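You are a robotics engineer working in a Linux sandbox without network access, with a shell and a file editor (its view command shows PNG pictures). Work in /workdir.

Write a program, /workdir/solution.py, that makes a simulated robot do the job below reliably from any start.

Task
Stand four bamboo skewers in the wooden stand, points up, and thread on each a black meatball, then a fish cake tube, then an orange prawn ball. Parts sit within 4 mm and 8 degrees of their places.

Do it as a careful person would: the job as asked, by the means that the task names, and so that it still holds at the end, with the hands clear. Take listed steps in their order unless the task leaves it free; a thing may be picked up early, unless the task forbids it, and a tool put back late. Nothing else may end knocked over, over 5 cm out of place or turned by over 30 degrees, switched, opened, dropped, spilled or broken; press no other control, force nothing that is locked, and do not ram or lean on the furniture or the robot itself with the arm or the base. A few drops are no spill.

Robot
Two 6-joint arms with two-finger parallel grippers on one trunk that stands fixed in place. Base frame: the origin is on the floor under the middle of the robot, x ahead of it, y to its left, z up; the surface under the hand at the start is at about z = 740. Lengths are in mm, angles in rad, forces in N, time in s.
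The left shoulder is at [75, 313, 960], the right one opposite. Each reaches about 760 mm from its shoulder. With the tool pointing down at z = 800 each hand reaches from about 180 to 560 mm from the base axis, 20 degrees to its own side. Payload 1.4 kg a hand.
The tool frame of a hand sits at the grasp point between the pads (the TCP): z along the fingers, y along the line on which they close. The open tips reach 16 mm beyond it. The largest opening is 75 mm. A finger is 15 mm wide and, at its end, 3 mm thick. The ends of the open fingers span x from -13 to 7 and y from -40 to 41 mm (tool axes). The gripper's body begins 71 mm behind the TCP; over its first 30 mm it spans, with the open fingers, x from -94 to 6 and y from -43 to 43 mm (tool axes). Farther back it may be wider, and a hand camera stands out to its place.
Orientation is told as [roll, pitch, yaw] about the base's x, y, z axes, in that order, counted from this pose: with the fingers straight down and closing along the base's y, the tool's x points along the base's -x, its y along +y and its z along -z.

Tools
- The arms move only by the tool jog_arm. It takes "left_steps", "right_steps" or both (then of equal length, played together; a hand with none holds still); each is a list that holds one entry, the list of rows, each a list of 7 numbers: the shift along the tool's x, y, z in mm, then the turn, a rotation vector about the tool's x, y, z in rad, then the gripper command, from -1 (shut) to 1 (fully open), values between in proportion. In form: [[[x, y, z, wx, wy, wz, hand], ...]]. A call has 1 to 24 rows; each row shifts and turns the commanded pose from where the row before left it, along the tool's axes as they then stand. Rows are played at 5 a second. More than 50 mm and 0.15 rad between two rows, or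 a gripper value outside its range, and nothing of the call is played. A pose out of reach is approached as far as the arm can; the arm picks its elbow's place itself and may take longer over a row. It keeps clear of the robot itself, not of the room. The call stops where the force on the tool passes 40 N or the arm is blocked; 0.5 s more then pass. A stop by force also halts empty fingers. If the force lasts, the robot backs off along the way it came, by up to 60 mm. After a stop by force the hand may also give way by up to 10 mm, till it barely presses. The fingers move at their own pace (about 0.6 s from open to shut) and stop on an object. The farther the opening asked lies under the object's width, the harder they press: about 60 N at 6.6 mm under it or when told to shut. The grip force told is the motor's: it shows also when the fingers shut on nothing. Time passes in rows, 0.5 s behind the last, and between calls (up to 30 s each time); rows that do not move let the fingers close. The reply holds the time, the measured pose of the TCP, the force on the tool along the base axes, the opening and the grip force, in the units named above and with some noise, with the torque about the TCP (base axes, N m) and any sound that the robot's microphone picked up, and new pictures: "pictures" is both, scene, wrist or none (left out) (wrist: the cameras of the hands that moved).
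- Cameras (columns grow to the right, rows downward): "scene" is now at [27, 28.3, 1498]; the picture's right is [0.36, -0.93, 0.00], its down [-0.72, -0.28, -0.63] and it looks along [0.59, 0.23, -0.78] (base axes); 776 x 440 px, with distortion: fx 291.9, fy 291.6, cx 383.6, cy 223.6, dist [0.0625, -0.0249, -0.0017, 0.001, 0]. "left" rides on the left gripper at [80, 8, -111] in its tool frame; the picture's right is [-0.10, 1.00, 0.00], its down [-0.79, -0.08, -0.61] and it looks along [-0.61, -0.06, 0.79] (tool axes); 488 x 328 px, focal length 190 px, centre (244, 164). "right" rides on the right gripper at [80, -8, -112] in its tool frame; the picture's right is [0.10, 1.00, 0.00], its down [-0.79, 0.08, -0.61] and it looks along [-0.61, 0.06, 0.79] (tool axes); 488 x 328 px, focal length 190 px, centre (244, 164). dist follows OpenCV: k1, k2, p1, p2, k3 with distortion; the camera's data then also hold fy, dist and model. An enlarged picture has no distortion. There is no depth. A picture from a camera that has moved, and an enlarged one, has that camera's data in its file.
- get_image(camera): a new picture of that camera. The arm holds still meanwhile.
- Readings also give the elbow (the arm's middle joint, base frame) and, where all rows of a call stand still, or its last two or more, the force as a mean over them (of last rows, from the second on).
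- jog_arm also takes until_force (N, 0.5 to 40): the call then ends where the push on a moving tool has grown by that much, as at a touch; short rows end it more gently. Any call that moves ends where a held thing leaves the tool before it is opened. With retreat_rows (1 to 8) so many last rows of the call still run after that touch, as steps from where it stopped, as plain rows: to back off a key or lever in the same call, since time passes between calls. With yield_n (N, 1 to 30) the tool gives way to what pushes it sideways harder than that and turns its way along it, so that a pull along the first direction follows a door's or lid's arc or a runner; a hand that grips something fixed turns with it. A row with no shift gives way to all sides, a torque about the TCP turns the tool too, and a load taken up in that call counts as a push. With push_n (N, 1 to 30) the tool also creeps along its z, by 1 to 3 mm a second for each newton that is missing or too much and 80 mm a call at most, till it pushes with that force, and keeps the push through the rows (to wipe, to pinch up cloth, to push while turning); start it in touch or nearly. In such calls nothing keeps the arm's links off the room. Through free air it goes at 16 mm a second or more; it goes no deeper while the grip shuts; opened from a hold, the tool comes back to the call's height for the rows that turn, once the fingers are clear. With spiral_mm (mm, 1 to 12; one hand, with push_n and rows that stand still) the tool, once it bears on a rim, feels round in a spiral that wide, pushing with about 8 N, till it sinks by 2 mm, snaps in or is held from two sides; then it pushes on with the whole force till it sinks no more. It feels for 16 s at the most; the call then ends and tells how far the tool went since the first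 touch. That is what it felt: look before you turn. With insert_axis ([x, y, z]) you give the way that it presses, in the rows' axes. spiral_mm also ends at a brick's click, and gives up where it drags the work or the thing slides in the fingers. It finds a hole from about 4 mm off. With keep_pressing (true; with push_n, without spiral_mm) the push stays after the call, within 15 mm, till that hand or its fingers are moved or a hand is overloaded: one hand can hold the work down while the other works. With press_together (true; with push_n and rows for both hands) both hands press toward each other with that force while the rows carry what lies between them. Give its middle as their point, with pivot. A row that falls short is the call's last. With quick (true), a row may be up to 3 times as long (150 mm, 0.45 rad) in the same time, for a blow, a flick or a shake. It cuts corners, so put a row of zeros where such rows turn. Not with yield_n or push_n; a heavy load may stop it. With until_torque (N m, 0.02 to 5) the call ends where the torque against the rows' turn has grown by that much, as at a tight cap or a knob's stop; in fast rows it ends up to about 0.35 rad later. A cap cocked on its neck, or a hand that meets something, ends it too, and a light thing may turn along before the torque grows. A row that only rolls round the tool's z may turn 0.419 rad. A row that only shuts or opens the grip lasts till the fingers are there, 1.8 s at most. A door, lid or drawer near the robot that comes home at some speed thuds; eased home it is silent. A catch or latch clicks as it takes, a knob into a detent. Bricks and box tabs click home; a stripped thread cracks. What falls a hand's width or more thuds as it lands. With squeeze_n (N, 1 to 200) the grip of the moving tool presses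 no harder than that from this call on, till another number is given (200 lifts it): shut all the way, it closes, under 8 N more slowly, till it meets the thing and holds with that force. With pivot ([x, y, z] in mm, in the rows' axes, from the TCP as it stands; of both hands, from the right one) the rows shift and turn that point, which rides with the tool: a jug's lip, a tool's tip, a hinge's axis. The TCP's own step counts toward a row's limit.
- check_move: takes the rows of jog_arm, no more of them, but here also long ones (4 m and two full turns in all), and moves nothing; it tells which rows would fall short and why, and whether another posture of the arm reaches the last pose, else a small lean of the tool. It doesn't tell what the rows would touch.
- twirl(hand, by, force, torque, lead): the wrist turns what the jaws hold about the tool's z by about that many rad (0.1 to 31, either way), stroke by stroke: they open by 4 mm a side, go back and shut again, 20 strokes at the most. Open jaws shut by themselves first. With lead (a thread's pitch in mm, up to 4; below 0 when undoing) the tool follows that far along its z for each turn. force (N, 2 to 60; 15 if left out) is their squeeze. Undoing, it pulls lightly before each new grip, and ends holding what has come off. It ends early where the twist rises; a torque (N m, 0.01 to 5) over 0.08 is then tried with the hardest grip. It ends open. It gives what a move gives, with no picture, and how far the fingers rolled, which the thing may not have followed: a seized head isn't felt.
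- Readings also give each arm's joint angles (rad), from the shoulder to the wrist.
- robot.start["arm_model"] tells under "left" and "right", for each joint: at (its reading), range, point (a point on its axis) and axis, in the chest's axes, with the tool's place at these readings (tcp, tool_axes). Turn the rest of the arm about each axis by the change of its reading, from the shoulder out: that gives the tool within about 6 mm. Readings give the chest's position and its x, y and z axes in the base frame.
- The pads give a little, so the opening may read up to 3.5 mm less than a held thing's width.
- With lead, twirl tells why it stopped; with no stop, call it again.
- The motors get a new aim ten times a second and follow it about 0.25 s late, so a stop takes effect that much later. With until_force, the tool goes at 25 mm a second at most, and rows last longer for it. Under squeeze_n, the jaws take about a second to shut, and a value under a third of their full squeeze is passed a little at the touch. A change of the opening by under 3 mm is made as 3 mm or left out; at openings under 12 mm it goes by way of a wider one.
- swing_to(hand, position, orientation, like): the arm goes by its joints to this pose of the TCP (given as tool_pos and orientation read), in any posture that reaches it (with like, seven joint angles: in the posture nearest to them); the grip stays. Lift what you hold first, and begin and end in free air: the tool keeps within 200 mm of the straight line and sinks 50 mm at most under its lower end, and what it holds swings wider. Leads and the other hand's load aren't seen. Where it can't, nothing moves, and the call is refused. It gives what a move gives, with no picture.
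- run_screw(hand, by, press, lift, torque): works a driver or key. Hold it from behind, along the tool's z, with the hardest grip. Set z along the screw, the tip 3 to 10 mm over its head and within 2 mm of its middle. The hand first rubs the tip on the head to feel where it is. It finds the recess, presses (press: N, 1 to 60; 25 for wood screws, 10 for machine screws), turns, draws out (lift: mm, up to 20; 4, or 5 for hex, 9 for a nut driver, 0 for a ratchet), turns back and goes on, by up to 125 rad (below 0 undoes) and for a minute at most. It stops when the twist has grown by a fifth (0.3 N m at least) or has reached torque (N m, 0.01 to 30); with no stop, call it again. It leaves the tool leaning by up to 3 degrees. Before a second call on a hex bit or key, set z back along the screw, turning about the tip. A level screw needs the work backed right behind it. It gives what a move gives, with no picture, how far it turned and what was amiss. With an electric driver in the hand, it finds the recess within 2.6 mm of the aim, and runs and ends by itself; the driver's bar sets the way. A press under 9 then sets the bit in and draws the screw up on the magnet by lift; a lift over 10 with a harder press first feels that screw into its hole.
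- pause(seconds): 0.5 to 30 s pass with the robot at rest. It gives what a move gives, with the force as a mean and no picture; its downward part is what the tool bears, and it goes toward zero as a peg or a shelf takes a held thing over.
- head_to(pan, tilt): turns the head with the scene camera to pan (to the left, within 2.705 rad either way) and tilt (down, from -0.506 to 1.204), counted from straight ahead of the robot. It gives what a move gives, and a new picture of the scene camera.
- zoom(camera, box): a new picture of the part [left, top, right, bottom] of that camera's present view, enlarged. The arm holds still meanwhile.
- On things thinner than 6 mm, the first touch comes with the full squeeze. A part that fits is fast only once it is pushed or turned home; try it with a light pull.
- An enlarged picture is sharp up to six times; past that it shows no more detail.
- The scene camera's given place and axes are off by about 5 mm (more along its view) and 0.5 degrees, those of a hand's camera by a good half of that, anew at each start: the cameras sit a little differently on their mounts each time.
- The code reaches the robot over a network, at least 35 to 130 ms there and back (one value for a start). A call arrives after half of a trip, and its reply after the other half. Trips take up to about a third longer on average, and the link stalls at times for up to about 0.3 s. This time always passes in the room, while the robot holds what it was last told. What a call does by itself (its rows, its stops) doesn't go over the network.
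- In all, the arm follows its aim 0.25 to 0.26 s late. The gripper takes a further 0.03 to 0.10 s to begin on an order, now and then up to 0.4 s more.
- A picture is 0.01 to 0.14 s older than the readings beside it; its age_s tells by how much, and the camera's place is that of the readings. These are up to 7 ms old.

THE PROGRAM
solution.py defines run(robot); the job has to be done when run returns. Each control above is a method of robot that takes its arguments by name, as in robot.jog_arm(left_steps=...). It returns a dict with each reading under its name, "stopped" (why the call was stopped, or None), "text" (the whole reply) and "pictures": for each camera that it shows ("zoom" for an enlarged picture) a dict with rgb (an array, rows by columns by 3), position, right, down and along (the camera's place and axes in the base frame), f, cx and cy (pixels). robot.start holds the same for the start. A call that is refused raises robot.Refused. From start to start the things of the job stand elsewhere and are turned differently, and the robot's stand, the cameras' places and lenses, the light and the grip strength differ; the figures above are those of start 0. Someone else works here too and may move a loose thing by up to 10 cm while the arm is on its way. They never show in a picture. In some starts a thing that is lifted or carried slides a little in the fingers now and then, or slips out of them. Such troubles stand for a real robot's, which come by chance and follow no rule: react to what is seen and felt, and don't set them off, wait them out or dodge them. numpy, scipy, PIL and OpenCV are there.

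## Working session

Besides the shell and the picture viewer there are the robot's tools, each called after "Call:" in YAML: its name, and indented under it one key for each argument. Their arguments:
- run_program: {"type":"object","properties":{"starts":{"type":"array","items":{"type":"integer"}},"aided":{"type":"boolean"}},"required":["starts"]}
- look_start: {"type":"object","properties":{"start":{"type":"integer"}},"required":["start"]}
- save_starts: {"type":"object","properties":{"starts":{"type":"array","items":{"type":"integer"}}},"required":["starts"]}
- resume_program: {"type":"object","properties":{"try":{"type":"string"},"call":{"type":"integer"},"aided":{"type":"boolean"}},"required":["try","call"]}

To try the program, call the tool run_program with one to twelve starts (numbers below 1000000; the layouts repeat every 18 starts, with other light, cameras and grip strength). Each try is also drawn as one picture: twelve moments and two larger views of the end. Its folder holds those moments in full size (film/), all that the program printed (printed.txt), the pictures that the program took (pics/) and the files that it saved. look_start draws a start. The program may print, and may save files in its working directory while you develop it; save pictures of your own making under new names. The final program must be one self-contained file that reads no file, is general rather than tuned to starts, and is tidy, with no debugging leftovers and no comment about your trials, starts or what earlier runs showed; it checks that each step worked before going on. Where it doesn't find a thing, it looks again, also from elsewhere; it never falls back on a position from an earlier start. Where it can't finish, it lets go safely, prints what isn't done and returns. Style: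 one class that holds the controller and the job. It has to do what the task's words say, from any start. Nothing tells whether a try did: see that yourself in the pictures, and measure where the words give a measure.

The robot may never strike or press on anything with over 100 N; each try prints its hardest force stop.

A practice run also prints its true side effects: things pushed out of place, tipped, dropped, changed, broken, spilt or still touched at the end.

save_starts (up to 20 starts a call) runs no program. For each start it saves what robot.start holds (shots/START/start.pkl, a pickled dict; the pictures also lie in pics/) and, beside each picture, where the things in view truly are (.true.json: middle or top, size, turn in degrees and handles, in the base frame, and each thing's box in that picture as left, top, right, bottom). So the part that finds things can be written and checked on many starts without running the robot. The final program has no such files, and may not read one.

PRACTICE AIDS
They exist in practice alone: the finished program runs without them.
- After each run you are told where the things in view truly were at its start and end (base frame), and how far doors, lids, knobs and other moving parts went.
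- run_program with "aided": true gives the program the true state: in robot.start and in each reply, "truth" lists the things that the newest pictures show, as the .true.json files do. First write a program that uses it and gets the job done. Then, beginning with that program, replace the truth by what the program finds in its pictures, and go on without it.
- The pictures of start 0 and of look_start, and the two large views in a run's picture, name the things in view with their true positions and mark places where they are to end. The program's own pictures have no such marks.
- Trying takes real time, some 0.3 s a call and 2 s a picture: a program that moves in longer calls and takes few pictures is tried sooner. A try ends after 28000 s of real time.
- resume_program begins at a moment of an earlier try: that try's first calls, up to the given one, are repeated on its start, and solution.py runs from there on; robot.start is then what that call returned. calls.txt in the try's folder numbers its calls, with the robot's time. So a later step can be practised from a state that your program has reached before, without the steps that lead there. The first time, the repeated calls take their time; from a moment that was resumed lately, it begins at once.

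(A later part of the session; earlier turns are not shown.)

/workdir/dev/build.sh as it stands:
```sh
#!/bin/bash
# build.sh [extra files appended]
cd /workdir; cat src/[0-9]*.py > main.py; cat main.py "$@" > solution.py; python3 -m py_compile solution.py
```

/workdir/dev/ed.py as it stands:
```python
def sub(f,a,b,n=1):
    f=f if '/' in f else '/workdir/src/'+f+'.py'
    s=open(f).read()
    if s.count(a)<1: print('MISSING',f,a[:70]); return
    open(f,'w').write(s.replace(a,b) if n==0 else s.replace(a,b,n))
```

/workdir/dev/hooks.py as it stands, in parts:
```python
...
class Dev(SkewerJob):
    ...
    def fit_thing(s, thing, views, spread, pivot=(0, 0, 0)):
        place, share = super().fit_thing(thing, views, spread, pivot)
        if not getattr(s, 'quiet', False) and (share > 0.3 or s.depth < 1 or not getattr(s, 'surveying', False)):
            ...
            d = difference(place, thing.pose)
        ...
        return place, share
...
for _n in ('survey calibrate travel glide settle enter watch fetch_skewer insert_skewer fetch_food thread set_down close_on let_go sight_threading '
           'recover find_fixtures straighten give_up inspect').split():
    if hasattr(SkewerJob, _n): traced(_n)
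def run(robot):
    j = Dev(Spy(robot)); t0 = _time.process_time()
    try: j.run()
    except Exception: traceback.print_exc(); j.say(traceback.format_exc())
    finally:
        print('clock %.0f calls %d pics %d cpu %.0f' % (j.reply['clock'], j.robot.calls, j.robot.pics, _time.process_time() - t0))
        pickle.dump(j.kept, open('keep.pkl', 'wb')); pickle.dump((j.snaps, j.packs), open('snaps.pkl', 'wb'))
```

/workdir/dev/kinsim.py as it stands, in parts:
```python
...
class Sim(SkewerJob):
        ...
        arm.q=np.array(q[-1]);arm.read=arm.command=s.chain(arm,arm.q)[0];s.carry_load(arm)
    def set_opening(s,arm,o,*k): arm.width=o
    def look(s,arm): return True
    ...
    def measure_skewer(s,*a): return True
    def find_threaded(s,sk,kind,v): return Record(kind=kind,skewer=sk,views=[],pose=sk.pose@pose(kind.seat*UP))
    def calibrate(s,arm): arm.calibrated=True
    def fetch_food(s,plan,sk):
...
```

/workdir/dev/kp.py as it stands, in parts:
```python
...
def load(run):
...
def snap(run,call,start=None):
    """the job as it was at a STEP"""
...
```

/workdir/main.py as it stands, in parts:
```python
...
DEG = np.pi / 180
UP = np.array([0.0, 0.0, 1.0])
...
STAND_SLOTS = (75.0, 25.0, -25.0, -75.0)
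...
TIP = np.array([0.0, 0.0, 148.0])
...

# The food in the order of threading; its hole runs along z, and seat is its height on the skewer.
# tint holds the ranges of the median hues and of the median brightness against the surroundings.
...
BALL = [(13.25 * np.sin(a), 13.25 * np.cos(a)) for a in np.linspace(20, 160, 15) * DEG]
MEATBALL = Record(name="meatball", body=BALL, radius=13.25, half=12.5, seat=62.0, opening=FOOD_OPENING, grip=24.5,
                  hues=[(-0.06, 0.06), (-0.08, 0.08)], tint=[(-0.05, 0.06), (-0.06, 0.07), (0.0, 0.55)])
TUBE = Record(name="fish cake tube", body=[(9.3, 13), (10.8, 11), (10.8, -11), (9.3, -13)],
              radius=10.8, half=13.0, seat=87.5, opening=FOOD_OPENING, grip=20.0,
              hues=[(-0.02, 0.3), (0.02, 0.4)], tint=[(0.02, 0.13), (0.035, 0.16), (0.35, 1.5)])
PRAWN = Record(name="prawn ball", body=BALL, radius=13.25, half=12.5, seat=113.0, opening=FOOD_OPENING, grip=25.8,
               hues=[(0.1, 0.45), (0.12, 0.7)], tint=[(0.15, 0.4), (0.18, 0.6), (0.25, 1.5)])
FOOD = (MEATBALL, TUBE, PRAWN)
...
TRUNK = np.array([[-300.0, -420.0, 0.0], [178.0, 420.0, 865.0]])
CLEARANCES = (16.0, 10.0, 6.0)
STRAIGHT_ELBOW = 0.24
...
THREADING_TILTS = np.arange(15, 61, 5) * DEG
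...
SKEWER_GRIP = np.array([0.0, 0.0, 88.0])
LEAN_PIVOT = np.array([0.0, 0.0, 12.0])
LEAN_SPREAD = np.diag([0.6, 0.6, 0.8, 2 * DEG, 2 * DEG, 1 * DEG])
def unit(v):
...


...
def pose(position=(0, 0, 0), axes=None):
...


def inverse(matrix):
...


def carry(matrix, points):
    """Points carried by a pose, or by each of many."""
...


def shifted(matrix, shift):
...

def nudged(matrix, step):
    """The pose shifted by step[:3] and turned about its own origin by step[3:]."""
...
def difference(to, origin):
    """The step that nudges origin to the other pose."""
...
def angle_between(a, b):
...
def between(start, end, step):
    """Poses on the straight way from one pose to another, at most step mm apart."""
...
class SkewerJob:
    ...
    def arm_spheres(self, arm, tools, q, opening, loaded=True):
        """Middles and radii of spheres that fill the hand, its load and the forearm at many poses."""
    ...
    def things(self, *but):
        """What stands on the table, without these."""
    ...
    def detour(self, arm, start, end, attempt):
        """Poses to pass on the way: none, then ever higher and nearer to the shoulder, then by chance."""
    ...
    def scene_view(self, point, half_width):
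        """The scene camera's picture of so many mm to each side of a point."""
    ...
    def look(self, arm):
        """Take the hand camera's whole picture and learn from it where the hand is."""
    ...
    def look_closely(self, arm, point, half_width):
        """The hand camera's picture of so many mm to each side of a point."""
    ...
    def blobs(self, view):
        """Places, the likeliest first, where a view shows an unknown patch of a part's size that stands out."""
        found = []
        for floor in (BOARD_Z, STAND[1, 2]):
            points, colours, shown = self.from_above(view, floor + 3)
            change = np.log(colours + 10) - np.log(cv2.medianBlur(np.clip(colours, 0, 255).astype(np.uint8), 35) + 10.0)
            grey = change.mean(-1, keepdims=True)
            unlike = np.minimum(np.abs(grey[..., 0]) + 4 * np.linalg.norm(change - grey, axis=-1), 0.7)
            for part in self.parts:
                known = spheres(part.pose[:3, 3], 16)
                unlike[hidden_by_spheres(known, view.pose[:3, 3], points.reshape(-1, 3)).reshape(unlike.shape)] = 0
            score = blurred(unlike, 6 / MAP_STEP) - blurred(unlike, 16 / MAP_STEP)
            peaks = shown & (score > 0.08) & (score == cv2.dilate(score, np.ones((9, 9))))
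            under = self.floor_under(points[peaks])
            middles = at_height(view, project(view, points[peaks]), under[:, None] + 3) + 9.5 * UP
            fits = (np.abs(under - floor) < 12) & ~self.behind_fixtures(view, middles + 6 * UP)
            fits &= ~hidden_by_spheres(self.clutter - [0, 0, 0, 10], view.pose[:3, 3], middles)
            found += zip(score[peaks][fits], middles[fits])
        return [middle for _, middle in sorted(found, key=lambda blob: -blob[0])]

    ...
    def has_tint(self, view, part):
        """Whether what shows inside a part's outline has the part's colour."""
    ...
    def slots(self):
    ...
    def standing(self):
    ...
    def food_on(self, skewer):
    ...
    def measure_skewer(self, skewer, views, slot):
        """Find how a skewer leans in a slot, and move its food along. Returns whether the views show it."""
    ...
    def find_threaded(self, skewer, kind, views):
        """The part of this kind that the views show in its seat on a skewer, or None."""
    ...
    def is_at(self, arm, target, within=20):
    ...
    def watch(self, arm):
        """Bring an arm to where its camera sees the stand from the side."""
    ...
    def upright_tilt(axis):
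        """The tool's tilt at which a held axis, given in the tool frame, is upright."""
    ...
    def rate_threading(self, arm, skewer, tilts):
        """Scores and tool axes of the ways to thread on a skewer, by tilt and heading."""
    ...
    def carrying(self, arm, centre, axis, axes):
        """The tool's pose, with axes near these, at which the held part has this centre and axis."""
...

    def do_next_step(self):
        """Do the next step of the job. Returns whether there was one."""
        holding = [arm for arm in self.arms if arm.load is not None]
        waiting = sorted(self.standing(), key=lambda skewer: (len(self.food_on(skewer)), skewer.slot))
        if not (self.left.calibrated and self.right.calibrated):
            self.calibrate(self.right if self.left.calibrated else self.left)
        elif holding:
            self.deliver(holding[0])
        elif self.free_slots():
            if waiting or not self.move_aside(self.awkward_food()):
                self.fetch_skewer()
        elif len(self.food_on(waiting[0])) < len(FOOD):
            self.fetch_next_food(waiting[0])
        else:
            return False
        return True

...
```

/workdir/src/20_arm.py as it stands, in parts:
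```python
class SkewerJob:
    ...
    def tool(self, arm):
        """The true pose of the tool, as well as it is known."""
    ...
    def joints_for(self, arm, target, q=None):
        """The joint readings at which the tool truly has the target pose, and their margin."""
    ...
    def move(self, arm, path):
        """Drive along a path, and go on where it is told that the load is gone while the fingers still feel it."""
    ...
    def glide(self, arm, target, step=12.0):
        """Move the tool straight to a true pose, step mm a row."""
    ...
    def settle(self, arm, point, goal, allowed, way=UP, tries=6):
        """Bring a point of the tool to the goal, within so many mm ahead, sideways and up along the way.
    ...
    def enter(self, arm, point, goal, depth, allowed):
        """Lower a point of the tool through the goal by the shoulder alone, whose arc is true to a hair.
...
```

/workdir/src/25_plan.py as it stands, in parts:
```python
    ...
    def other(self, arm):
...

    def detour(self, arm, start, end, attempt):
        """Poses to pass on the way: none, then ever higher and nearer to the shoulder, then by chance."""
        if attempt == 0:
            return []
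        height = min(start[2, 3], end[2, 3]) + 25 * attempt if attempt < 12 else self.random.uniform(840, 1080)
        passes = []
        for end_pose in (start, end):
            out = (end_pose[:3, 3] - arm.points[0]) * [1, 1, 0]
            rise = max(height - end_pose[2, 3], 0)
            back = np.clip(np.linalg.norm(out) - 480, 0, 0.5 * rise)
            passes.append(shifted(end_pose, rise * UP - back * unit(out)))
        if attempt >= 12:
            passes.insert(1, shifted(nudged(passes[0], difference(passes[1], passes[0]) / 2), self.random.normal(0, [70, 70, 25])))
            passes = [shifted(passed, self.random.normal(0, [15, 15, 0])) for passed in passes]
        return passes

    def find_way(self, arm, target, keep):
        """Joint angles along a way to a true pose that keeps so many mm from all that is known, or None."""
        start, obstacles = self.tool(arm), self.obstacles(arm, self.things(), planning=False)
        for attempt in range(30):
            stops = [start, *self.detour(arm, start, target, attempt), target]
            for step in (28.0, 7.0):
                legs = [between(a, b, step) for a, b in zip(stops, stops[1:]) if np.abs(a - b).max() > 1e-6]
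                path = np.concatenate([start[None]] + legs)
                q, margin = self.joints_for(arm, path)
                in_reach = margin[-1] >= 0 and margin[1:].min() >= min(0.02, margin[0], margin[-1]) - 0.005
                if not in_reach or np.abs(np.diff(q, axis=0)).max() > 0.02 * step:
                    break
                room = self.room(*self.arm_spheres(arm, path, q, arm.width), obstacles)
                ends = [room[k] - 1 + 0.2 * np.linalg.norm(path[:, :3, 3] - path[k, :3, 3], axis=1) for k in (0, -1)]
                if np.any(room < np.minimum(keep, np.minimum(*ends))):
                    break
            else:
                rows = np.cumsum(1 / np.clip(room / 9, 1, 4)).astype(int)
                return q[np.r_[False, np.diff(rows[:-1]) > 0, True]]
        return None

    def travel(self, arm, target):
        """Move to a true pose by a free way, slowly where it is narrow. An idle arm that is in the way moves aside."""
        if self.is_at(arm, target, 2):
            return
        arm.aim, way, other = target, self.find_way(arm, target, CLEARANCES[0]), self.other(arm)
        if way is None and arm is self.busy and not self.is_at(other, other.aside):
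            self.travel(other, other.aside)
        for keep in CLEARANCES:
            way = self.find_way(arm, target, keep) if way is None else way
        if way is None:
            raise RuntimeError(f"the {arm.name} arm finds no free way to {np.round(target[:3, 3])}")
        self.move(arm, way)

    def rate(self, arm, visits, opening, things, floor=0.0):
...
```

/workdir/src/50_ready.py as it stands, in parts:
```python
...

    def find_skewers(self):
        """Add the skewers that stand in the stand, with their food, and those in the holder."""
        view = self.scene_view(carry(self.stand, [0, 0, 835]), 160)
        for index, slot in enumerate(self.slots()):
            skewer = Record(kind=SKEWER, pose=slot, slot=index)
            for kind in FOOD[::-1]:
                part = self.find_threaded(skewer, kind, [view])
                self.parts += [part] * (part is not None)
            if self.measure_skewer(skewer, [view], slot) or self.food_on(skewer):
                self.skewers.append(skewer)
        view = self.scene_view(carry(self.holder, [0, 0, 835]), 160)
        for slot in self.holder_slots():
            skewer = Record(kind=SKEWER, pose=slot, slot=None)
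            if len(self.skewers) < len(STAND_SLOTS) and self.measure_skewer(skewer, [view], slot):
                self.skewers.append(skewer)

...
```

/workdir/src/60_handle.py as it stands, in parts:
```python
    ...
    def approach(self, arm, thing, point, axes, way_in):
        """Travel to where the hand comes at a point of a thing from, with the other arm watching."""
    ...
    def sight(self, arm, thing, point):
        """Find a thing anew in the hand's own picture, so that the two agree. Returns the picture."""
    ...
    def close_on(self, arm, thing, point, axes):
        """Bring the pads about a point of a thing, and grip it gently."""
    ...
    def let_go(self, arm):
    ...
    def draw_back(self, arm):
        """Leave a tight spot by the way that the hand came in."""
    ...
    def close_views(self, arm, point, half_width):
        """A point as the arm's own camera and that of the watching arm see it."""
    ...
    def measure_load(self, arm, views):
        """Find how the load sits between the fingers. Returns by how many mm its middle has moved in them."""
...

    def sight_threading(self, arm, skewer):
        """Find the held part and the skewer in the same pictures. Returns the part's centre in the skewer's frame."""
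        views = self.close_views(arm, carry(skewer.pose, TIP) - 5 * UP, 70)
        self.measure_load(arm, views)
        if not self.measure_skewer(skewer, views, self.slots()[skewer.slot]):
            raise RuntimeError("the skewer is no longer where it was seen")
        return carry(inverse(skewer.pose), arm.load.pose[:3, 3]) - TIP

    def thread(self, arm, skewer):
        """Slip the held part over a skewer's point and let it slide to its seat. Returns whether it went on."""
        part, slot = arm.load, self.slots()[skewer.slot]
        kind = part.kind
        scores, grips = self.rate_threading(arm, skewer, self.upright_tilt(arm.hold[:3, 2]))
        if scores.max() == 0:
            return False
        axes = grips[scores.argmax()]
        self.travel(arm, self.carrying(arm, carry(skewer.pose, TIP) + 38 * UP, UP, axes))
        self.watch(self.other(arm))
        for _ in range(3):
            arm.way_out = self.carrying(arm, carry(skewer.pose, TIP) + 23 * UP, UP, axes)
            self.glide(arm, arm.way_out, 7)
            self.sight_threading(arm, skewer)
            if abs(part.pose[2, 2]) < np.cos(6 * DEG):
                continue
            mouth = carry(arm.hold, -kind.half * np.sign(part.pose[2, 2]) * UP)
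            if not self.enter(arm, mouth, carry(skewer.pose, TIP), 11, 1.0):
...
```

```bash
cd /workdir; cat > /tmp/t.py <<'EOF'
exec(open('/workdir/dev/kp.py').read())
j=snap('026_start4',474)
arm=j.right;sk=[s for s in j.standing() if s.slot==arm.bound_for][0]
scores, grips = j.rate_threading(arm, sk, j.upright_tilt(arm.hold[:3, 2]))
axes = grips[scores.argmax()]
target=j.carrying(arm, carry(sk.pose, TIP) + 38 * UP, UP, axes)
start, obstacles = j.tool(arm), j.obstacles(arm, j.things(), planning=False)
for attempt in range(0,14):
    stops = [start, *j.detour(arm, start, target, attempt), target]
    path = np.concatenate([start[None]] + [between(a, b, 14) for a, b in zip(stops, stops[1:]) if np.abs(a - b).max() > 1e-6])
    q, margin = j.joints_for(arm, path)
    room = j.room(*j.arm_spheres(arm, path, q, arm.width), obstacles)
    print(attempt,margin.min().round(3),np.abs(np.diff(q,axis=0)).max().round(2),room.round().astype(int)[:22])
EOF
python3 /tmp/t.py
```

```text
0 0.613 0.06 [12  8  7  3  5 10  9  9  9  9  8  6 11 21]
1 0.613 0.06 [12  6 -1 -2  3 12 17 15 13 12 10  7 12 21]
2 0.613 0.06 [12  6 -1 -4  3  6 10 17 19 19 15 12  9 13 21]
3 0.613 0.06 [12  6 -1 -4  3  8 11 12 14 19 20 20 18 14 13 15 21]
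4 0.613 0.06 [12  6 -1 -4  3  8 11 15 19 17 17 15 15 17 21 18 17 18 21]
5 0.613 0.06 [12  6  1 -3  4 10 14 18 22 25 25 22 20 19 20 22 26 23 21 20 21]
6 0.596 0.06 [12  7  2  0  5 13 17 22 27 31 32 35 42 39 37 35 35 36 38 35 33 31]
7 0.545 0.06 [12  8  4  2  7 16 20 25 30 35 37 40 46 54 63 61 59 58 58 59 60 59]
8 0.486 0.06 [ 12   8   4   3  10  19  25  30  36  41  43  48  55  64  75 176 179 182 185 188 192 195]
9 0.416 0.07 [ 12   9   5   4  11  21  26  32  38  44  46  50  57  66  76 169 174 180 183 186 189 192]
10 0.328 0.1 [ 12   9   6   5  11  21  27  34  40  46  49  53  59  67  77 164 169 174 181 188 191 193]
11 0.201 0.15 [ 12   9   7   6  12  22  28  35  41  47  51  55  61  69  78 160 165 170 176 183 190 198]
12 -12.209 6.56 [ 12   7   3   1   8  16  20  25  30  34  35  40  47  57  67 186 192 199 187 176 164 153]
13 0.236 0.12 [ 12  11   9  11  18  28  39  47  55  63  70  76  83  91 101 136 140 144 150 157 162 168]
```

```bash
cd /workdir; cat > /tmp/e.py <<'EOF'
import sys; sys.path.insert(0,'/workdir/dev')
from ed import sub
s=open('/workdir/src/25_plan.py').read()
sub('25_plan',s[s.index('    def detour'):s.index('    def find_way')],'''    def detour(self, arm, start, end, attempt):
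        """Poses to pass on the way: none, then ever higher and nearer to the shoulder, then by chance."""
        if attempt == 0:
            return []
        chance = attempt >= 12
        height = min(start[2, 3], end[2, 3]) + (self.random.uniform(40, 280) if chance else 25 * attempt)
        passes = []
        for end_pose in (start, end):
            out = (end_pose[:3, 3] - arm.points[0]) * [1, 1, 0]
            rise = max(height - end_pose[2, 3], 0)
            back = np.clip(np.linalg.norm(out) - 480, 0, 0.5 * rise) * unit(out)
            aside = self.random.normal(0, 0.3 * rise + 5, 3) * [1, 1, 0] - self.random.uniform() * back if chance else -back
            passes.append(shifted(end_pose, rise * UP + aside))
        if chance and attempt % 2:
            passes.insert(1, shifted(nudged(passes[0], difference(passes[1], passes[0]) / 2), self.random.normal(0, [70, 70, 25])))
        return passes

''')
sub('25_plan','for attempt in range(30):','for attempt in range(60):')
sub('25_plan','''        arm.aim, way, other = target, self.find_way(arm, target, CLEARANCES[0]), self.other(arm)
        if way is None and arm is self.busy and not self.is_at(other, other.aside):
            self.travel(other, other.aside)
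        for keep in CLEARANCES:
            way = self.find_way(arm, target, keep) if way is None else way
        if way is None:
            raise RuntimeError(f"the {arm.name} arm finds no free way to {np.round(target[:3, 3])}")
        self.move(arm, way)
''','''        arm.aim, other = target, self.other(arm)
        for keep in CLEARANCES:
            way = self.find_way(arm, target, keep)
            if way is not None:
                self.move(arm, way)
                return
            if arm is self.busy and not self.is_at(other, other.aside):
                self.travel(other, other.aside)
        raise RuntimeError(f"the {arm.name} arm finds no free way to {np.round(target[:3, 3])}")
''')
sub('01_const','(16.0, 10.0, 6.0)','(16.0, 14.0, 10.0, 6.0)')

s=open('/workdir/src/60_handle.py').read()
sub('60_handle',s[s.index('    def sight_threading'):],'''    def sight_threading(self, arm, skewer, height, half_width):
        """Find the held part and the skewer in the same pictures. Returns the part's centre in the skewer's frame."""
        views = self.close_views(arm, carry(skewer.pose, height * UP), half_width)
        self.measure_load(arm, views)
        if not self.measure_skewer(skewer, views, self.slots()[skewer.slot]):
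            raise RuntimeError("the skewer is no longer where it was seen")
        return carry(inverse(skewer.pose), arm.load.pose[:3, 3])

    def thread(self, arm, skewer):
        """Slip the held part over a skewer's point and bring it to its seat. Returns whether it went on."""
        part, slot = arm.load, self.slots()[skewer.slot]
        scores, grips = self.rate_threading(arm, skewer, self.upright_tilt(arm.hold[:3, 2]))
        if scores.max() == 0:
            return False
        axes = grips[scores.argmax()]
        self.travel(arm, self.carrying(arm, carry(skewer.pose, TIP) + 38 * UP, UP, axes))
        self.watch(self.other(arm))
        for _ in range(4):
            arm.way_out = self.carrying(arm, carry(skewer.pose, TIP) + 23 * UP, UP, axes)
            self.glide(arm, arm.way_out, 7)
            self.sight_threading(arm, skewer, TIP[2] - 5, 70)
            if abs(part.pose[2, 2]) < np.cos(6 * DEG):
                continue
            mouth = carry(arm.hold, -part.kind.half * np.sign(part.pose[2, 2]) * UP)
            if not self.enter(arm, mouth, carry(skewer.pose, TIP), 11, 1.0):
                continue
            centre = self.sight_threading(arm, skewer, TIP[2] - 5, 70)
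            if np.linalg.norm(centre[:2]) < 4 and centre[2] < TIP[2] + part.kind.half - 6:
                break
        else:
            self.draw_back(arm)
            return False
        for share in (0.4, 0.7, 1.0):
            height = TIP[2] + (part.kind.release - TIP[2]) * share
            centre = carry(skewer.pose, height * UP) * (1 - share) + carry(slot, height * UP) * share
            self.glide(arm, self.carrying(arm, centre, UP, axes), 4)
        self.seat(arm, skewer)
        return True

    @staticmethod
    def lean(skewer):
        return angle_between(skewer.pose[:3, 2], UP)

    def seat(self, arm, skewer):
        """Let go of the part on a skewer and see that it sits. The last part first steers the skewer upright."""
        part, slot = arm.load, self.slots()[skewer.slot]
        goal = carry(slot, part.kind.release * UP)
        for _ in range(4):
            self.settle(arm, arm.hold[:3, 3], goal, (0.8, 1.0, 1.5), tries=4)
            if part.kind is not FOOD[-1]:
                break
            self.sight_threading(arm, skewer, 95, 90)
            if self.lean(skewer) < 0.6 * MOST_LEAN:
                break
            goal[:2] = part.pose[:2, 3] - part.kind.seat * skewer.pose[:2, 2]
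        self.let_go(arm)
        self.parts = [other for other in self.parts if other is not part]
        arm.way_out = shifted(self.tool(arm), 65 * UP)
        self.draw_back(arm)
        views = self.close_views(arm, carry(slot, 95 * UP), 90)
        self.measure_skewer(skewer, views, slot)
        threaded = self.find_threaded(skewer, part.kind, views)
        if threaded is None:
            raise RuntimeError(f"the {part.kind.name} doesn't show in its seat")
        self.parts.append(threaded)

    def straighten(self, skewer):
        """Take a full skewer that leans in its slot by its last part, and set it upright."""
        part = max(self.food_on(skewer), key=lambda part: part.kind.seat)
        arm, scores, grips = max(((arm, *self.rate_threading(arm, skewer, THREADING_TILTS[2:6])) for arm in self.arms),
                                 key=lambda choice: choice[1].max())
        if scores.max() == 0:
            raise RuntimeError("a skewer that leans is not within reach")
        axes = grips.reshape(-1, 3, 3)[scores.argmax()]
        self.approach(arm, part, np.zeros(3), axes, 65 * UP)
        self.watch(self.other(arm))
        self.sight(arm, part, np.zeros(3))
        self.close_on(arm, part, np.zeros(3), axes)
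        part.skewer, arm.bound_for = None, skewer.slot
        self.seat(arm, skewer)
''')
sub('00_head','seat=62.0, opening','seat=62.0, release=106.0,\n                  opening')
sub('00_head','seat=87.5, opening','seat=87.5, release=106.0, opening')
sub('00_head','seat=113.0, opening','seat=113.0, release=114.5,\n               opening')
sub('00_head','its hole runs along z, and seat is its height on the skewer.','its hole runs along z. It is let go of at one height on the\n# skewer (release) and slides to another (seat).')
sub('01_const','LEAN_PIVOT =','MOST_LEAN = 1.0 * DEG\nLEAN_PIVOT =')
sub('70_job','''        else:
            return False
        return True
''','''        else:
            self.inspect()
            crooked = max(waiting, key=self.lean)
            if self.lean(crooked) < MOST_LEAN:
                return False
            self.straighten(crooked)
        return True
''')
sub('70_job','''    def do_next_step''','''    def inspect(self):
        """Look at the full stand with all three cameras: every part must be in its seat."""
        middle, views = carry(self.stand, 845 * UP), []
        for arm in (self.busy, self.other(self.busy)):
            self.watch(arm)
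        for arm in self.arms:
            self.look(arm)
            views.append(self.look_closely(arm, middle, 140))
        views.append(self.scene_view(middle, 160))
        for skewer in self.standing():
            self.measure_skewer(skewer, views, self.slots()[skewer.slot])
        for skewer, kind in product(self.standing(), FOOD):
            if self.find_threaded(skewer, kind, views) is None:
                raise RuntimeError(f"a {kind.name} doesn't show in its seat")

    def do_next_step''')
EOF
python3 /tmp/e.py; grep -n "def find_threaded" -A8 src/45_survey.py
```

```text
(no output)
```

```bash
cd /workdir; cat > /tmp/e.py <<'EOF'
import sys,re; sys.path.insert(0,'/workdir/dev')
from ed import sub
s=open('/workdir/src/50_ready.py').read()
sub('50_ready',s[s.index('    def find_threaded'):s.index('    def find_skewers')],'''    def is_seated(self, part, views):
        """Whether the views show a part in its seat on its skewer."""
        part.pose = part.skewer.pose @ pose(part.kind.seat * UP)
        part.pose, share = self.fit_thing(part, views, np.diag([1.5, 1.5, 1.2, 0, 0, 0]))
        return share > 0.4 and any(self.has_tint(view, part) for view in views)

''')
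sub('50_ready','''                part = self.find_threaded(skewer, kind, [view])
                self.parts += [part] * (part is not None)
''','''                part = Record(kind=kind, skewer=skewer, views=[])
                self.parts += [part] * self.is_seated(part, [view])
''')
sub('60_handle','''        self.parts = [other for other in self.parts if other is not part]
''','''        part.skewer, part.pose = skewer, skewer.pose @ pose(part.kind.seat * UP)
''')
sub('60_handle','''        threaded = self.find_threaded(skewer, part.kind, views)
        if threaded is None:
            raise RuntimeError(f"the {part.kind.name} doesn't show in its seat")
        self.parts.append(threaded)
''','''        if not self.is_seated(part, views):
            raise RuntimeError(f"the {part.kind.name} doesn't show in its seat")
''')
sub('70_job','''        for skewer, kind in product(self.standing(), FOOD):
            if self.find_threaded(skewer, kind, views) is None:
                raise RuntimeError(f"a {kind.name} doesn't show in its seat")
''','''        for part in self.parts:
            if part.skewer is not None and not self.is_seated(part, views):
                raise RuntimeError(f"a {part.kind.name} doesn't show in its seat")
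''')
sub('/workdir/dev/kinsim.py',"    def find_threaded(s,sk,kind,v): return Record(kind=kind,skewer=sk,views=[],pose=sk.pose@pose(kind.seat*UP))\n","    def is_seated(s,*a): return True\n    def inspect(s): pass\n")
sub('/workdir/dev/hooks.py',"'recover find_fixtures straighten","'recover find_fixtures seat straighten")
sub('/workdir/dev/hooks.py',"""        print('clock""","""        print(j.verdict(), 'clock""")
sub('/workdir/dev/hooks.py',"""    def set_opening(s""","""    def verdict(s):
        T = s.robot.r.get_image(camera='scene').get('truth')
        if not T or s.stand is None: return ''
        y0 = min((-40, 60, 110), key=lambda y: abs(y - s.stand[1, 3])); out = []
        for y in STAND_SLOTS:
            for n, z in (('bamboo', 836), ('meatball', 824), ('tube', 849.5), ('prawn', 875)):
                c = [(np.linalg.norm(np.subtract(t['centre'], [477, y0 + y, z])), min(t['tilt'], 180 - t['tilt'])) for t in T if n in t['name'] and 'centre' in t]
                out.append(min(c) if c else (999, 0))
        out = np.array(out); return 'WORST %.1f mm %d deg' % tuple(out.max(0))
    def set_opening(s""")
EOF
python3 /tmp/e.py; sed -i 's/return share > 0.4 and any(self.has_tint(view, part) for view in views)/return bool(share > 0.4) and any(self.has_tint(view, part) for view in views)/' src/50_ready.py; dev/build.sh dev/hooks.py; python3 dev/kinsim.py 4 16
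```

```text
4 22s y0 -40 n 12 MOVE Lm[-98,250](-3,20) down(351,-20,lean 0) Rm[-125,19](43,35) Lm[54,224](-13,35) Lm[-71,168](-26,35) Lm[-18,308](-4,45) Lf[79,302](-4,35) Lf[116,344](0,35) Rf[98,-61](21,35) Lf[105,90](-37,45) Rp[14,-199](8,35) Rp[-110,-232](5,35) Rp[-124,-146](21,35) Rp[-39,-165](14,35)
16 20s y0 -40 n 12 MOVE Lm[-140,59](-130,45) down(349,-18,lean 0) MOVE Rp[-148,-300](16,-19) down(472,-201,lean 24) MOVE Rp[-4,-161](13,20) down(472,-200,lean 0) Rm[-127,21](44,35) Lm[-136,103](-40,35) Lm[-121,181](-28,35) Lm[-64,286](-8,45) Lf[78,337](0,35) Rf[78,-137](-10,35) Rf[136,-10](48,35) Lf[218,262](-6,45) Rp[-4,-160](13,35) Rp[-134,-90](30,35) Rp[-37,-284](-3,35) Rp[-104,-193](0,35)
```

Call:
run_program:
  starts: [19,20,21,23,25,26]
  aided: true

```text
start 19: the program ran to its end; ended at 756 s after 698 calls; force stops 0; side effects: none; picture: runs/027_start19/film.png
truly, at the start (base frame, mm): bamboo skewer middle [662.0, -120.0, 834.0], turned -90.0 degrees; pierced meatball middle [348.0, 182.0, 752.0], turned -48.0 degrees; fish cake tube middle [654.0, 257.0, 763.0], turned -133.0 degrees; pierced prawn ball middle [365.0, 30.0, 752.0], turned 15.0 degrees; bamboo skewer middle [662.0, -160.0, 834.0], turned -90.0 degrees; pierced meatball middle [471.0, 327.0, 762.0], turned -94.0 degrees; pierced prawn ball middle [460.0, -120.0, 762.0], turned 24.0 degrees; bamboo skewer middle [662.0, -200.0, 834.0], turned -90.0 degrees; pierced meatball middle [426.0, 220.0, 762.0], turned -73.0 degrees; fish cake tube middle [569.0, 2.0, 763.0], turned -171.0 degrees; pierced prawn ball middle [393.0, -113.0, 762.0], turned -76.0 degrees; bamboo skewer middle [662.0, -240.0, 834.0], turned -90.0 degrees; pierced meatball middle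 [449.0, 400.0, 762.0], turned 172.0 degrees; fish cake tube middle [592.0, 384.0, 763.0], turned -6.0 degrees; pierced prawn ball middle [354.0, -202.0, 752.0], turned 120.0 degrees; skewer stand middle [477.0, 60.0, 769.0], turned -90.0 degrees
truly, at the end (base frame, mm): bamboo skewer middle [476.0, -15.0, 836.0], turned -93.0 degrees; pierced meatball middle [477.0, -15.0, 824.0], turned -13.0 degrees; fish cake tube middle [477.0, 36.0, 849.0], turned -138.0 degrees; pierced prawn ball middle [477.0, 135.0, 875.0], turned 13.0 degrees; bamboo skewer middle [477.0, 34.0, 836.0], turned -91.0 degrees; pierced meatball middle [477.0, 85.0, 824.0], turned -102.0 degrees; fish cake tube middle [477.0, 135.0, 849.0], turned 155.0 degrees; pierced prawn ball middle [477.0, 86.0, 875.0], turned 18.0 degrees; bamboo skewer middle [477.0, 85.0, 836.0], turned -91.0 degrees; pierced meatball middle [477.0, 136.0, 824.0], turned -82.0 degrees; fish cake tube middle [475.0, -14.0, 849.0], turned -106.0 degrees; pierced prawn ball middle [478.0, 35.0, 875.0], turned -92.0 degrees; bamboo skewer middle [477.0, 135.0, 836.0], turned -88.0 degrees; pierced meatball middle [477.0, 35.0, 824.0], turned 150.0 degrees; fish cake tube middle [477.0, 85.0, 849.0], turned -18.0 degrees; pierced prawn ball middle [476.0, -15.0, 875.0], turned 125.0 degrees
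WORST 2.3 mm 2 deg clock 756 calls 697 pics 332 cpu 41

start 20: the program ran to its end; ended at 926 s after 767 calls; force stops 0; side effects: none; picture: runs/027_start20/film.png
truly, at the start (base frame, mm): bamboo skewer middle [662.0, -120.0, 834.0], turned -90.0 degrees; pierced meatball middle [445.0, 352.0, 762.0], turned 175.0 degrees; fish cake tube middle [691.0, 28.0, 763.0], turned 139.0 degrees; pierced prawn ball middle [357.0, 30.0, 752.0], turned 140.0 degrees; bamboo skewer middle [662.0, -160.0, 834.0], turned -90.0 degrees; pierced meatball middle [513.0, 363.0, 762.0], turned -65.0 degrees; fish cake tube middle [546.0, 319.0, 763.0], turned -84.0 degrees; pierced prawn ball middle [352.0, -32.0, 752.0], turned 121.0 degrees; bamboo skewer middle [662.0, -200.0, 834.0], turned -90.0 degrees; pierced meatball middle [353.0, 280.0, 752.0], turned -171.0 degrees; fish cake tube middle [688.0, 138.0, 763.0], turned -49.0 degrees; pierced prawn ball middle [472.0, -169.0, 762.0], turned -26.0 degrees; bamboo skewer middle [662.0, -240.0, 834.0], turned -90.0 degrees; pierced meatball middle [373.0, 154.0, 752.0], turned -106.0 degrees; fish cake tube middle [676.0, 314.0, 763.0], turned -105.0 degrees; pierced prawn ball middle [395.0, -219.0, 762.0], turned 7.0 degrees
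truly, at the end (base frame, mm): bamboo skewer middle [476.0, -15.0, 836.0], turned -92.0 degrees; pierced meatball middle [478.0, 85.0, 824.0], turned 164.0 degrees; fish cake tube middle [475.0, -15.0, 849.0], turned 149.0 degrees; pierced prawn ball middle [476.0, 135.0, 875.0], turned 160.0 degrees; bamboo skewer middle [476.0, 35.0, 836.0], turned -91.0 degrees; pierced meatball middle [477.0, 135.0, 824.0], turned -95.0 degrees; fish cake tube middle [476.0, 135.0, 849.0], turned -108.0 degrees; pierced prawn ball middle [477.0, -14.0, 875.0], turned 110.0 degrees; bamboo skewer middle [477.0, 85.0, 836.0], turned -91.0 degrees; pierced meatball middle [476.0, 34.0, 824.0], turned -153.0 degrees; fish cake tube middle [476.0, 34.0, 849.0], turned -44.0 degrees; pierced prawn ball middle [476.0, 34.0, 875.0], turned -28.0 degrees; bamboo skewer middle [477.0, 135.0, 836.0], turned -89.0 degrees; pierced meatball middle [477.0, -15.0, 824.0], turned -41.0 degrees; fish cake tube middle [475.0, 85.0, 849.0], turned -124.0 degrees; pierced prawn ball middle [477.0, 85.0, 875.0], turned 0.0 degrees
Looking again, as the meatball is no longer where it was seen.
WORST 2.1 mm 3 deg clock 926 calls 766 pics 358 cpu 53

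start 21: the program ran to its end; ended at 717 s after 657 calls; force stops 0; side effects: none; picture: runs/027_start21/film.png
truly, at the start (base frame, mm): bamboo skewer middle [662.0, -120.0, 834.0], turned -90.0 degrees; pierced meatball middle [507.0, 398.0, 762.0], turned 172.0 degrees; fish cake tube middle [609.0, 230.0, 763.0], turned -39.0 degrees; pierced prawn ball middle [344.0, -187.0, 752.0], turned -18.0 degrees; bamboo skewer middle [662.0, -160.0, 834.0], turned -90.0 degrees; pierced meatball middle [395.0, 98.0, 762.0], turned 9.0 degrees; fish cake tube middle [577.0, 293.0, 763.0], turned 160.0 degrees; pierced prawn ball middle [400.0, -203.0, 762.0], turned 151.0 degrees; bamboo skewer middle [662.0, -200.0, 834.0], turned -90.0 degrees; pierced meatball middle [397.0, 314.0, 762.0], turned -24.0 degrees; fish cake tube middle [609.0, -71.0, 763.0], turned 74.0 degrees; pierced prawn ball middle [352.0, -80.0, 752.0], turned -17.0 degrees; bamboo skewer middle [662.0, -240.0, 834.0], turned -90.0 degrees; pierced meatball middle [501.0, 243.0, 762.0], turned 119.0 degrees; fish cake tube middle [625.0, 361.0, 763.0], turned -114.0 degrees; pierced prawn ball middle [515.0, -122.0, 762.0], turned -36.0 degrees
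truly, at the end (base frame, mm): bamboo skewer middle [477.0, -15.0, 836.0], turned -90.0 degrees; pierced meatball middle [478.0, 34.0, 824.0], turned 151.0 degrees; fish cake tube middle [477.0, 85.0, 849.0], turned -50.0 degrees; pierced prawn ball middle [477.0, -14.0, 875.0], turned -18.0 degrees; bamboo skewer middle [478.0, 35.0, 836.0], turned -90.0 degrees; pierced meatball middle [477.0, 134.0, 824.0], turned 20.0 degrees; fish cake tube middle [477.0, 134.0, 849.0], turned 139.0 degrees; pierced prawn ball middle [477.0, 35.0, 875.0], turned 138.0 degrees; bamboo skewer middle [477.0, 85.0, 836.0], turned -90.0 degrees; pierced meatball middle [478.0, -15.0, 824.0], turned -42.0 degrees; fish cake tube middle [478.0, -13.0, 849.0], turned 86.0 degrees; pierced prawn ball middle [476.0, 135.0, 875.0], turned 25.0 degrees; bamboo skewer middle [477.0, 134.0, 836.0], turned -90.0 degrees; pierced meatball middle [478.0, 84.0, 824.0], turned 124.0 degrees; fish cake tube middle [476.0, 36.0, 849.0], turned -127.0 degrees; pierced prawn ball middle [477.0, 85.0, 875.0], turned -51.0 degrees
WORST 2.3 mm 2 deg clock 716 calls 656 pics 309 cpu 35

start 23: the program ran to its end; ended at 844 s after 746 calls; force stops 0; side effects: none; picture: runs/027_start23/film.png
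truly, at the start (base frame, mm): bamboo skewer middle [662.0, -120.0, 834.0], turned -90.0 degrees; pierced meatball middle [471.0, 274.0, 762.0], turned 169.0 degrees; fish cake tube middle [597.0, -9.0, 763.0], turned -36.0 degrees; pierced prawn ball middle [353.0, -24.0, 752.0], turned 134.0 degrees; bamboo skewer middle [662.0, -160.0, 834.0], turned -90.0 degrees; pierced meatball middle [461.0, 326.0, 762.0], turned 176.0 degrees; fish cake tube middle [559.0, 283.0, 763.0], turned 20.0 degrees; pierced prawn ball middle [342.0, -186.0, 752.0], turned 30.0 degrees; bamboo skewer middle [662.0, -200.0, 834.0], turned -90.0 degrees; pierced meatball middle [336.0, 184.0, 753.0], turned -112.0 degrees; fish cake tube middle [653.0, 45.0, 763.0], turned 50.0 degrees; pierced prawn ball middle [348.0, 33.0, 752.0], turned -32.0 degrees; bamboo skewer middle [662.0, -240.0, 834.0], turned -90.0 degrees; pierced meatball middle [411.0, 343.0, 762.0], turned 113.0 degrees; fish cake tube middle [639.0, 382.0, 763.0], turned -161.0 degrees; pierced prawn ball middle [363.0, -89.0, 752.0], turned 151.0 degrees
truly, at the end (base frame, mm): bamboo skewer middle [477.0, -15.0, 836.0], turned -92.0 degrees; pierced meatball middle [477.0, 34.0, 824.0], turned 163.0 degrees; fish cake tube middle [477.0, 34.0, 849.0], turned 8.0 degrees; pierced prawn ball middle [478.0, 85.0, 875.0], turned -180.0 degrees; bamboo skewer middle [477.0, 35.0, 836.0], turned -92.0 degrees; pierced meatball middle [478.0, 135.0, 824.0], turned 152.0 degrees; fish cake tube middle [476.0, 135.0, 849.0], turned 1.0 degrees; pierced prawn ball middle [477.0, 36.0, 875.0], turned 71.0 degrees; bamboo skewer middle [477.0, 85.0, 836.0], turned -91.0 degrees; pierced meatball middle [476.0, -14.0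, 824.0], turned -116.0 degrees; fish cake tube middle [478.0, -15.0, 849.0], turned 86.0 degrees; pierced prawn ball middle [477.0, 136.0, 875.0], turned -11.0 degrees; bamboo skewer middle [478.0, 135.0, 836.0], turned -90.0 degrees; pierced meatball middle [478.0, 85.0, 824.0], turned 89.0 degrees; fish cake tube middle [476.0, 85.0, 849.0], turned -175.0 degrees; pierced prawn ball middle [476.0, -14.0, 875.0], turned 163.0 degrees
WORST 1.4 mm 3 deg clock 844 calls 745 pics 355 cpu 51

start 25: the program ran to its end; ended at 1034 s after 1005 calls; force stops 0; side effects: none; picture: runs/027_start25/film.png
truly, at the start (base frame, mm): bamboo skewer middle [662.0, -120.0, 834.0], turned -90.0 degrees; pierced meatball middle [414.0, 362.0, 762.0], turned 173.0 degrees; fish cake tube middle [664.0, 5.0, 763.0], turned -86.0 degrees; pierced prawn ball middle [479.0, -223.0, 762.0], turned -82.0 degrees; bamboo skewer middle [662.0, -160.0, 834.0], turned -90.0 degrees; pierced meatball middle [343.0, 122.0, 752.0], turned -86.0 degrees; fish cake tube middle [545.0, 291.0, 763.0], turned -5.0 degrees; pierced prawn ball middle [346.0, -19.0, 752.0], turned 18.0 degrees; bamboo skewer middle [662.0, -200.0, 834.0], turned -90.0 degrees; pierced meatball middle [379.0, 281.0, 752.0], turned 159.0 degrees; fish cake tube middle [617.0, 265.0, 763.0], turned -7.0 degrees; pierced prawn ball middle [376.0, -91.0, 752.0], turned 89.0 degrees; bamboo skewer middle [662.0, -240.0, 834.0], turned -90.0 degrees; pierced meatball middle [501.0, 397.0, 762.0], turned 98.0 degrees; fish cake tube middle [642.0, 363.0, 763.0], turned -52.0 degrees; pierced prawn ball middle [367.0, -185.0, 752.0], turned -105.0 degrees
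truly, at the end (base frame, mm): bamboo skewer middle [477.0, -15.0, 836.0], turned -94.0 degrees; pierced meatball middle [477.0, 135.0, 824.0], turned 139.0 degrees; fish cake tube middle [478.0, -15.0, 849.0], turned -73.0 degrees; pierced prawn ball middle [477.0, 85.0, 875.0], turned -74.0 degrees; bamboo skewer middle [476.0, 34.0, 836.0], turned -90.0 degrees; pierced meatball middle [477.0, -15.0, 824.0], turned -66.0 degrees; fish cake tube middle [479.0, 135.0, 849.0], turned -24.0 degrees; pierced prawn ball middle [476.0, 134.0, 875.0], turned 52.0 degrees; bamboo skewer middle [477.0, 84.0, 836.0], turned -90.0 degrees; pierced meatball middle [476.0, 34.0, 824.0], turned 155.0 degrees; fish cake tube middle [478.0, 84.0, 849.0], turned -15.0 degrees; pierced prawn ball middle [478.0, -15.0, 875.0], turned 129.0 degrees; bamboo skewer middle [477.0, 135.0, 836.0], turned -90.0 degrees; pierced meatball middle [477.0, 84.0, 824.0], turned 68.0 degrees; fish cake tube middle [478.0, 35.0, 849.0], turned -67.0 degrees; pierced prawn ball middle [476.0, 34.0, 875.0], turned -116.0 degrees
WORST 2.1 mm 2 deg clock 1034 calls 1004 pics 505 cpu 60

start 26: the program ran to its end; ended at 399 s after 391 calls; force stops 0; side effects: none; picture: runs/027_start26/film.png
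truly, at the start (base frame, mm): bamboo skewer middle [662.0, -120.0, 834.0], turned -90.0 degrees; pierced meatball middle [347.0, 117.0, 752.0], turned -167.0 degrees; fish cake tube middle [624.0, 14.0, 763.0], turned 52.0 degrees; pierced prawn ball middle [430.0, -91.0, 762.0], turned -138.0 degrees; bamboo skewer middle [662.0, -160.0, 834.0], turned -90.0 degrees; pierced meatball middle [434.0, 220.0, 762.0], turned -23.0 degrees; fish cake tube middle [556.0, 335.0, 763.0], turned -136.0 degrees; pierced prawn ball middle [488.0, -124.0, 762.0], turned 109.0 degrees; bamboo skewer middle [662.0, -200.0, 834.0], turned -90.0 degrees; pierced meatball middle [495.0, 311.0, 762.0], turned -164.0 degrees; fish cake tube middle [699.0, 206.0, 763.0], turned 104.0 degrees; pierced prawn ball middle [349.0, -160.0, 752.0], turned 164.0 degrees; bamboo skewer middle [662.0, -240.0, 834.0], turned -90.0 degrees; pierced meatball middle [393.0, 315.0, 762.0], turned -114.0 degrees; pierced prawn ball middle [534.0, -186.0, 762.0], turned -40.0 degrees; skewer stand middle [477.0, 60.0, 769.0], turned -90.0 degrees
truly, at the end (base frame, mm): bamboo skewer middle [477.0, -15.0, 836.0], turned -92.0 degrees; pierced meatball middle [479.0, 35.0, 824.0], turned -142.0 degrees; fish cake tube middle [624.0, 14.0, 763.0], turned 51.0 degrees; pierced prawn ball middle [430.0, -91.0, 762.0], turned -138.0 degrees; bamboo skewer middle [480.0, 35.0, 836.0], turned -91.0 degrees; pierced meatball middle [477.0, 84.0, 824.0], turned -26.0 degrees; fish cake tube middle [556.0, 335.0, 763.0], turned -136.0 degrees; pierced prawn ball middle [488.0, -124.0, 762.0], turned 109.0 degrees; bamboo skewer middle [477.0, 85.0, 836.0], turned -91.0 degrees; pierced meatball middle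 [478.0, 135.0, 824.0], turned 173.0 degrees; fish cake tube middle [699.0, 206.0, 763.0], turned 104.0 degrees; pierced prawn ball middle [349.0, -160.0, 752.0], turned 164.0 degrees; bamboo skewer middle [477.0, 135.0, 836.0], turned -88.0 degrees; pierced meatball middle [393.0, 315.0, 762.0], turned -114.0 degrees; fish cake tube middle [700.0, 380.0, 763.0], turned 95.0 degrees; pierced prawn ball middle [534.0, -186.0, 762.0], turned -40.0 degrees
Looking again, as no further meatball is within reach.
Looking again, as no further meatball is within reach.
Looking again, as no further meatball is within reach.
Looking again, as no further meatball is within reach.
Looking again, as no further meatball is within reach.
Looking again, as no further meatball is within reach.
WORST 257.0 mm 3 deg clock 360 calls 390 pics 221 cpu 57
```

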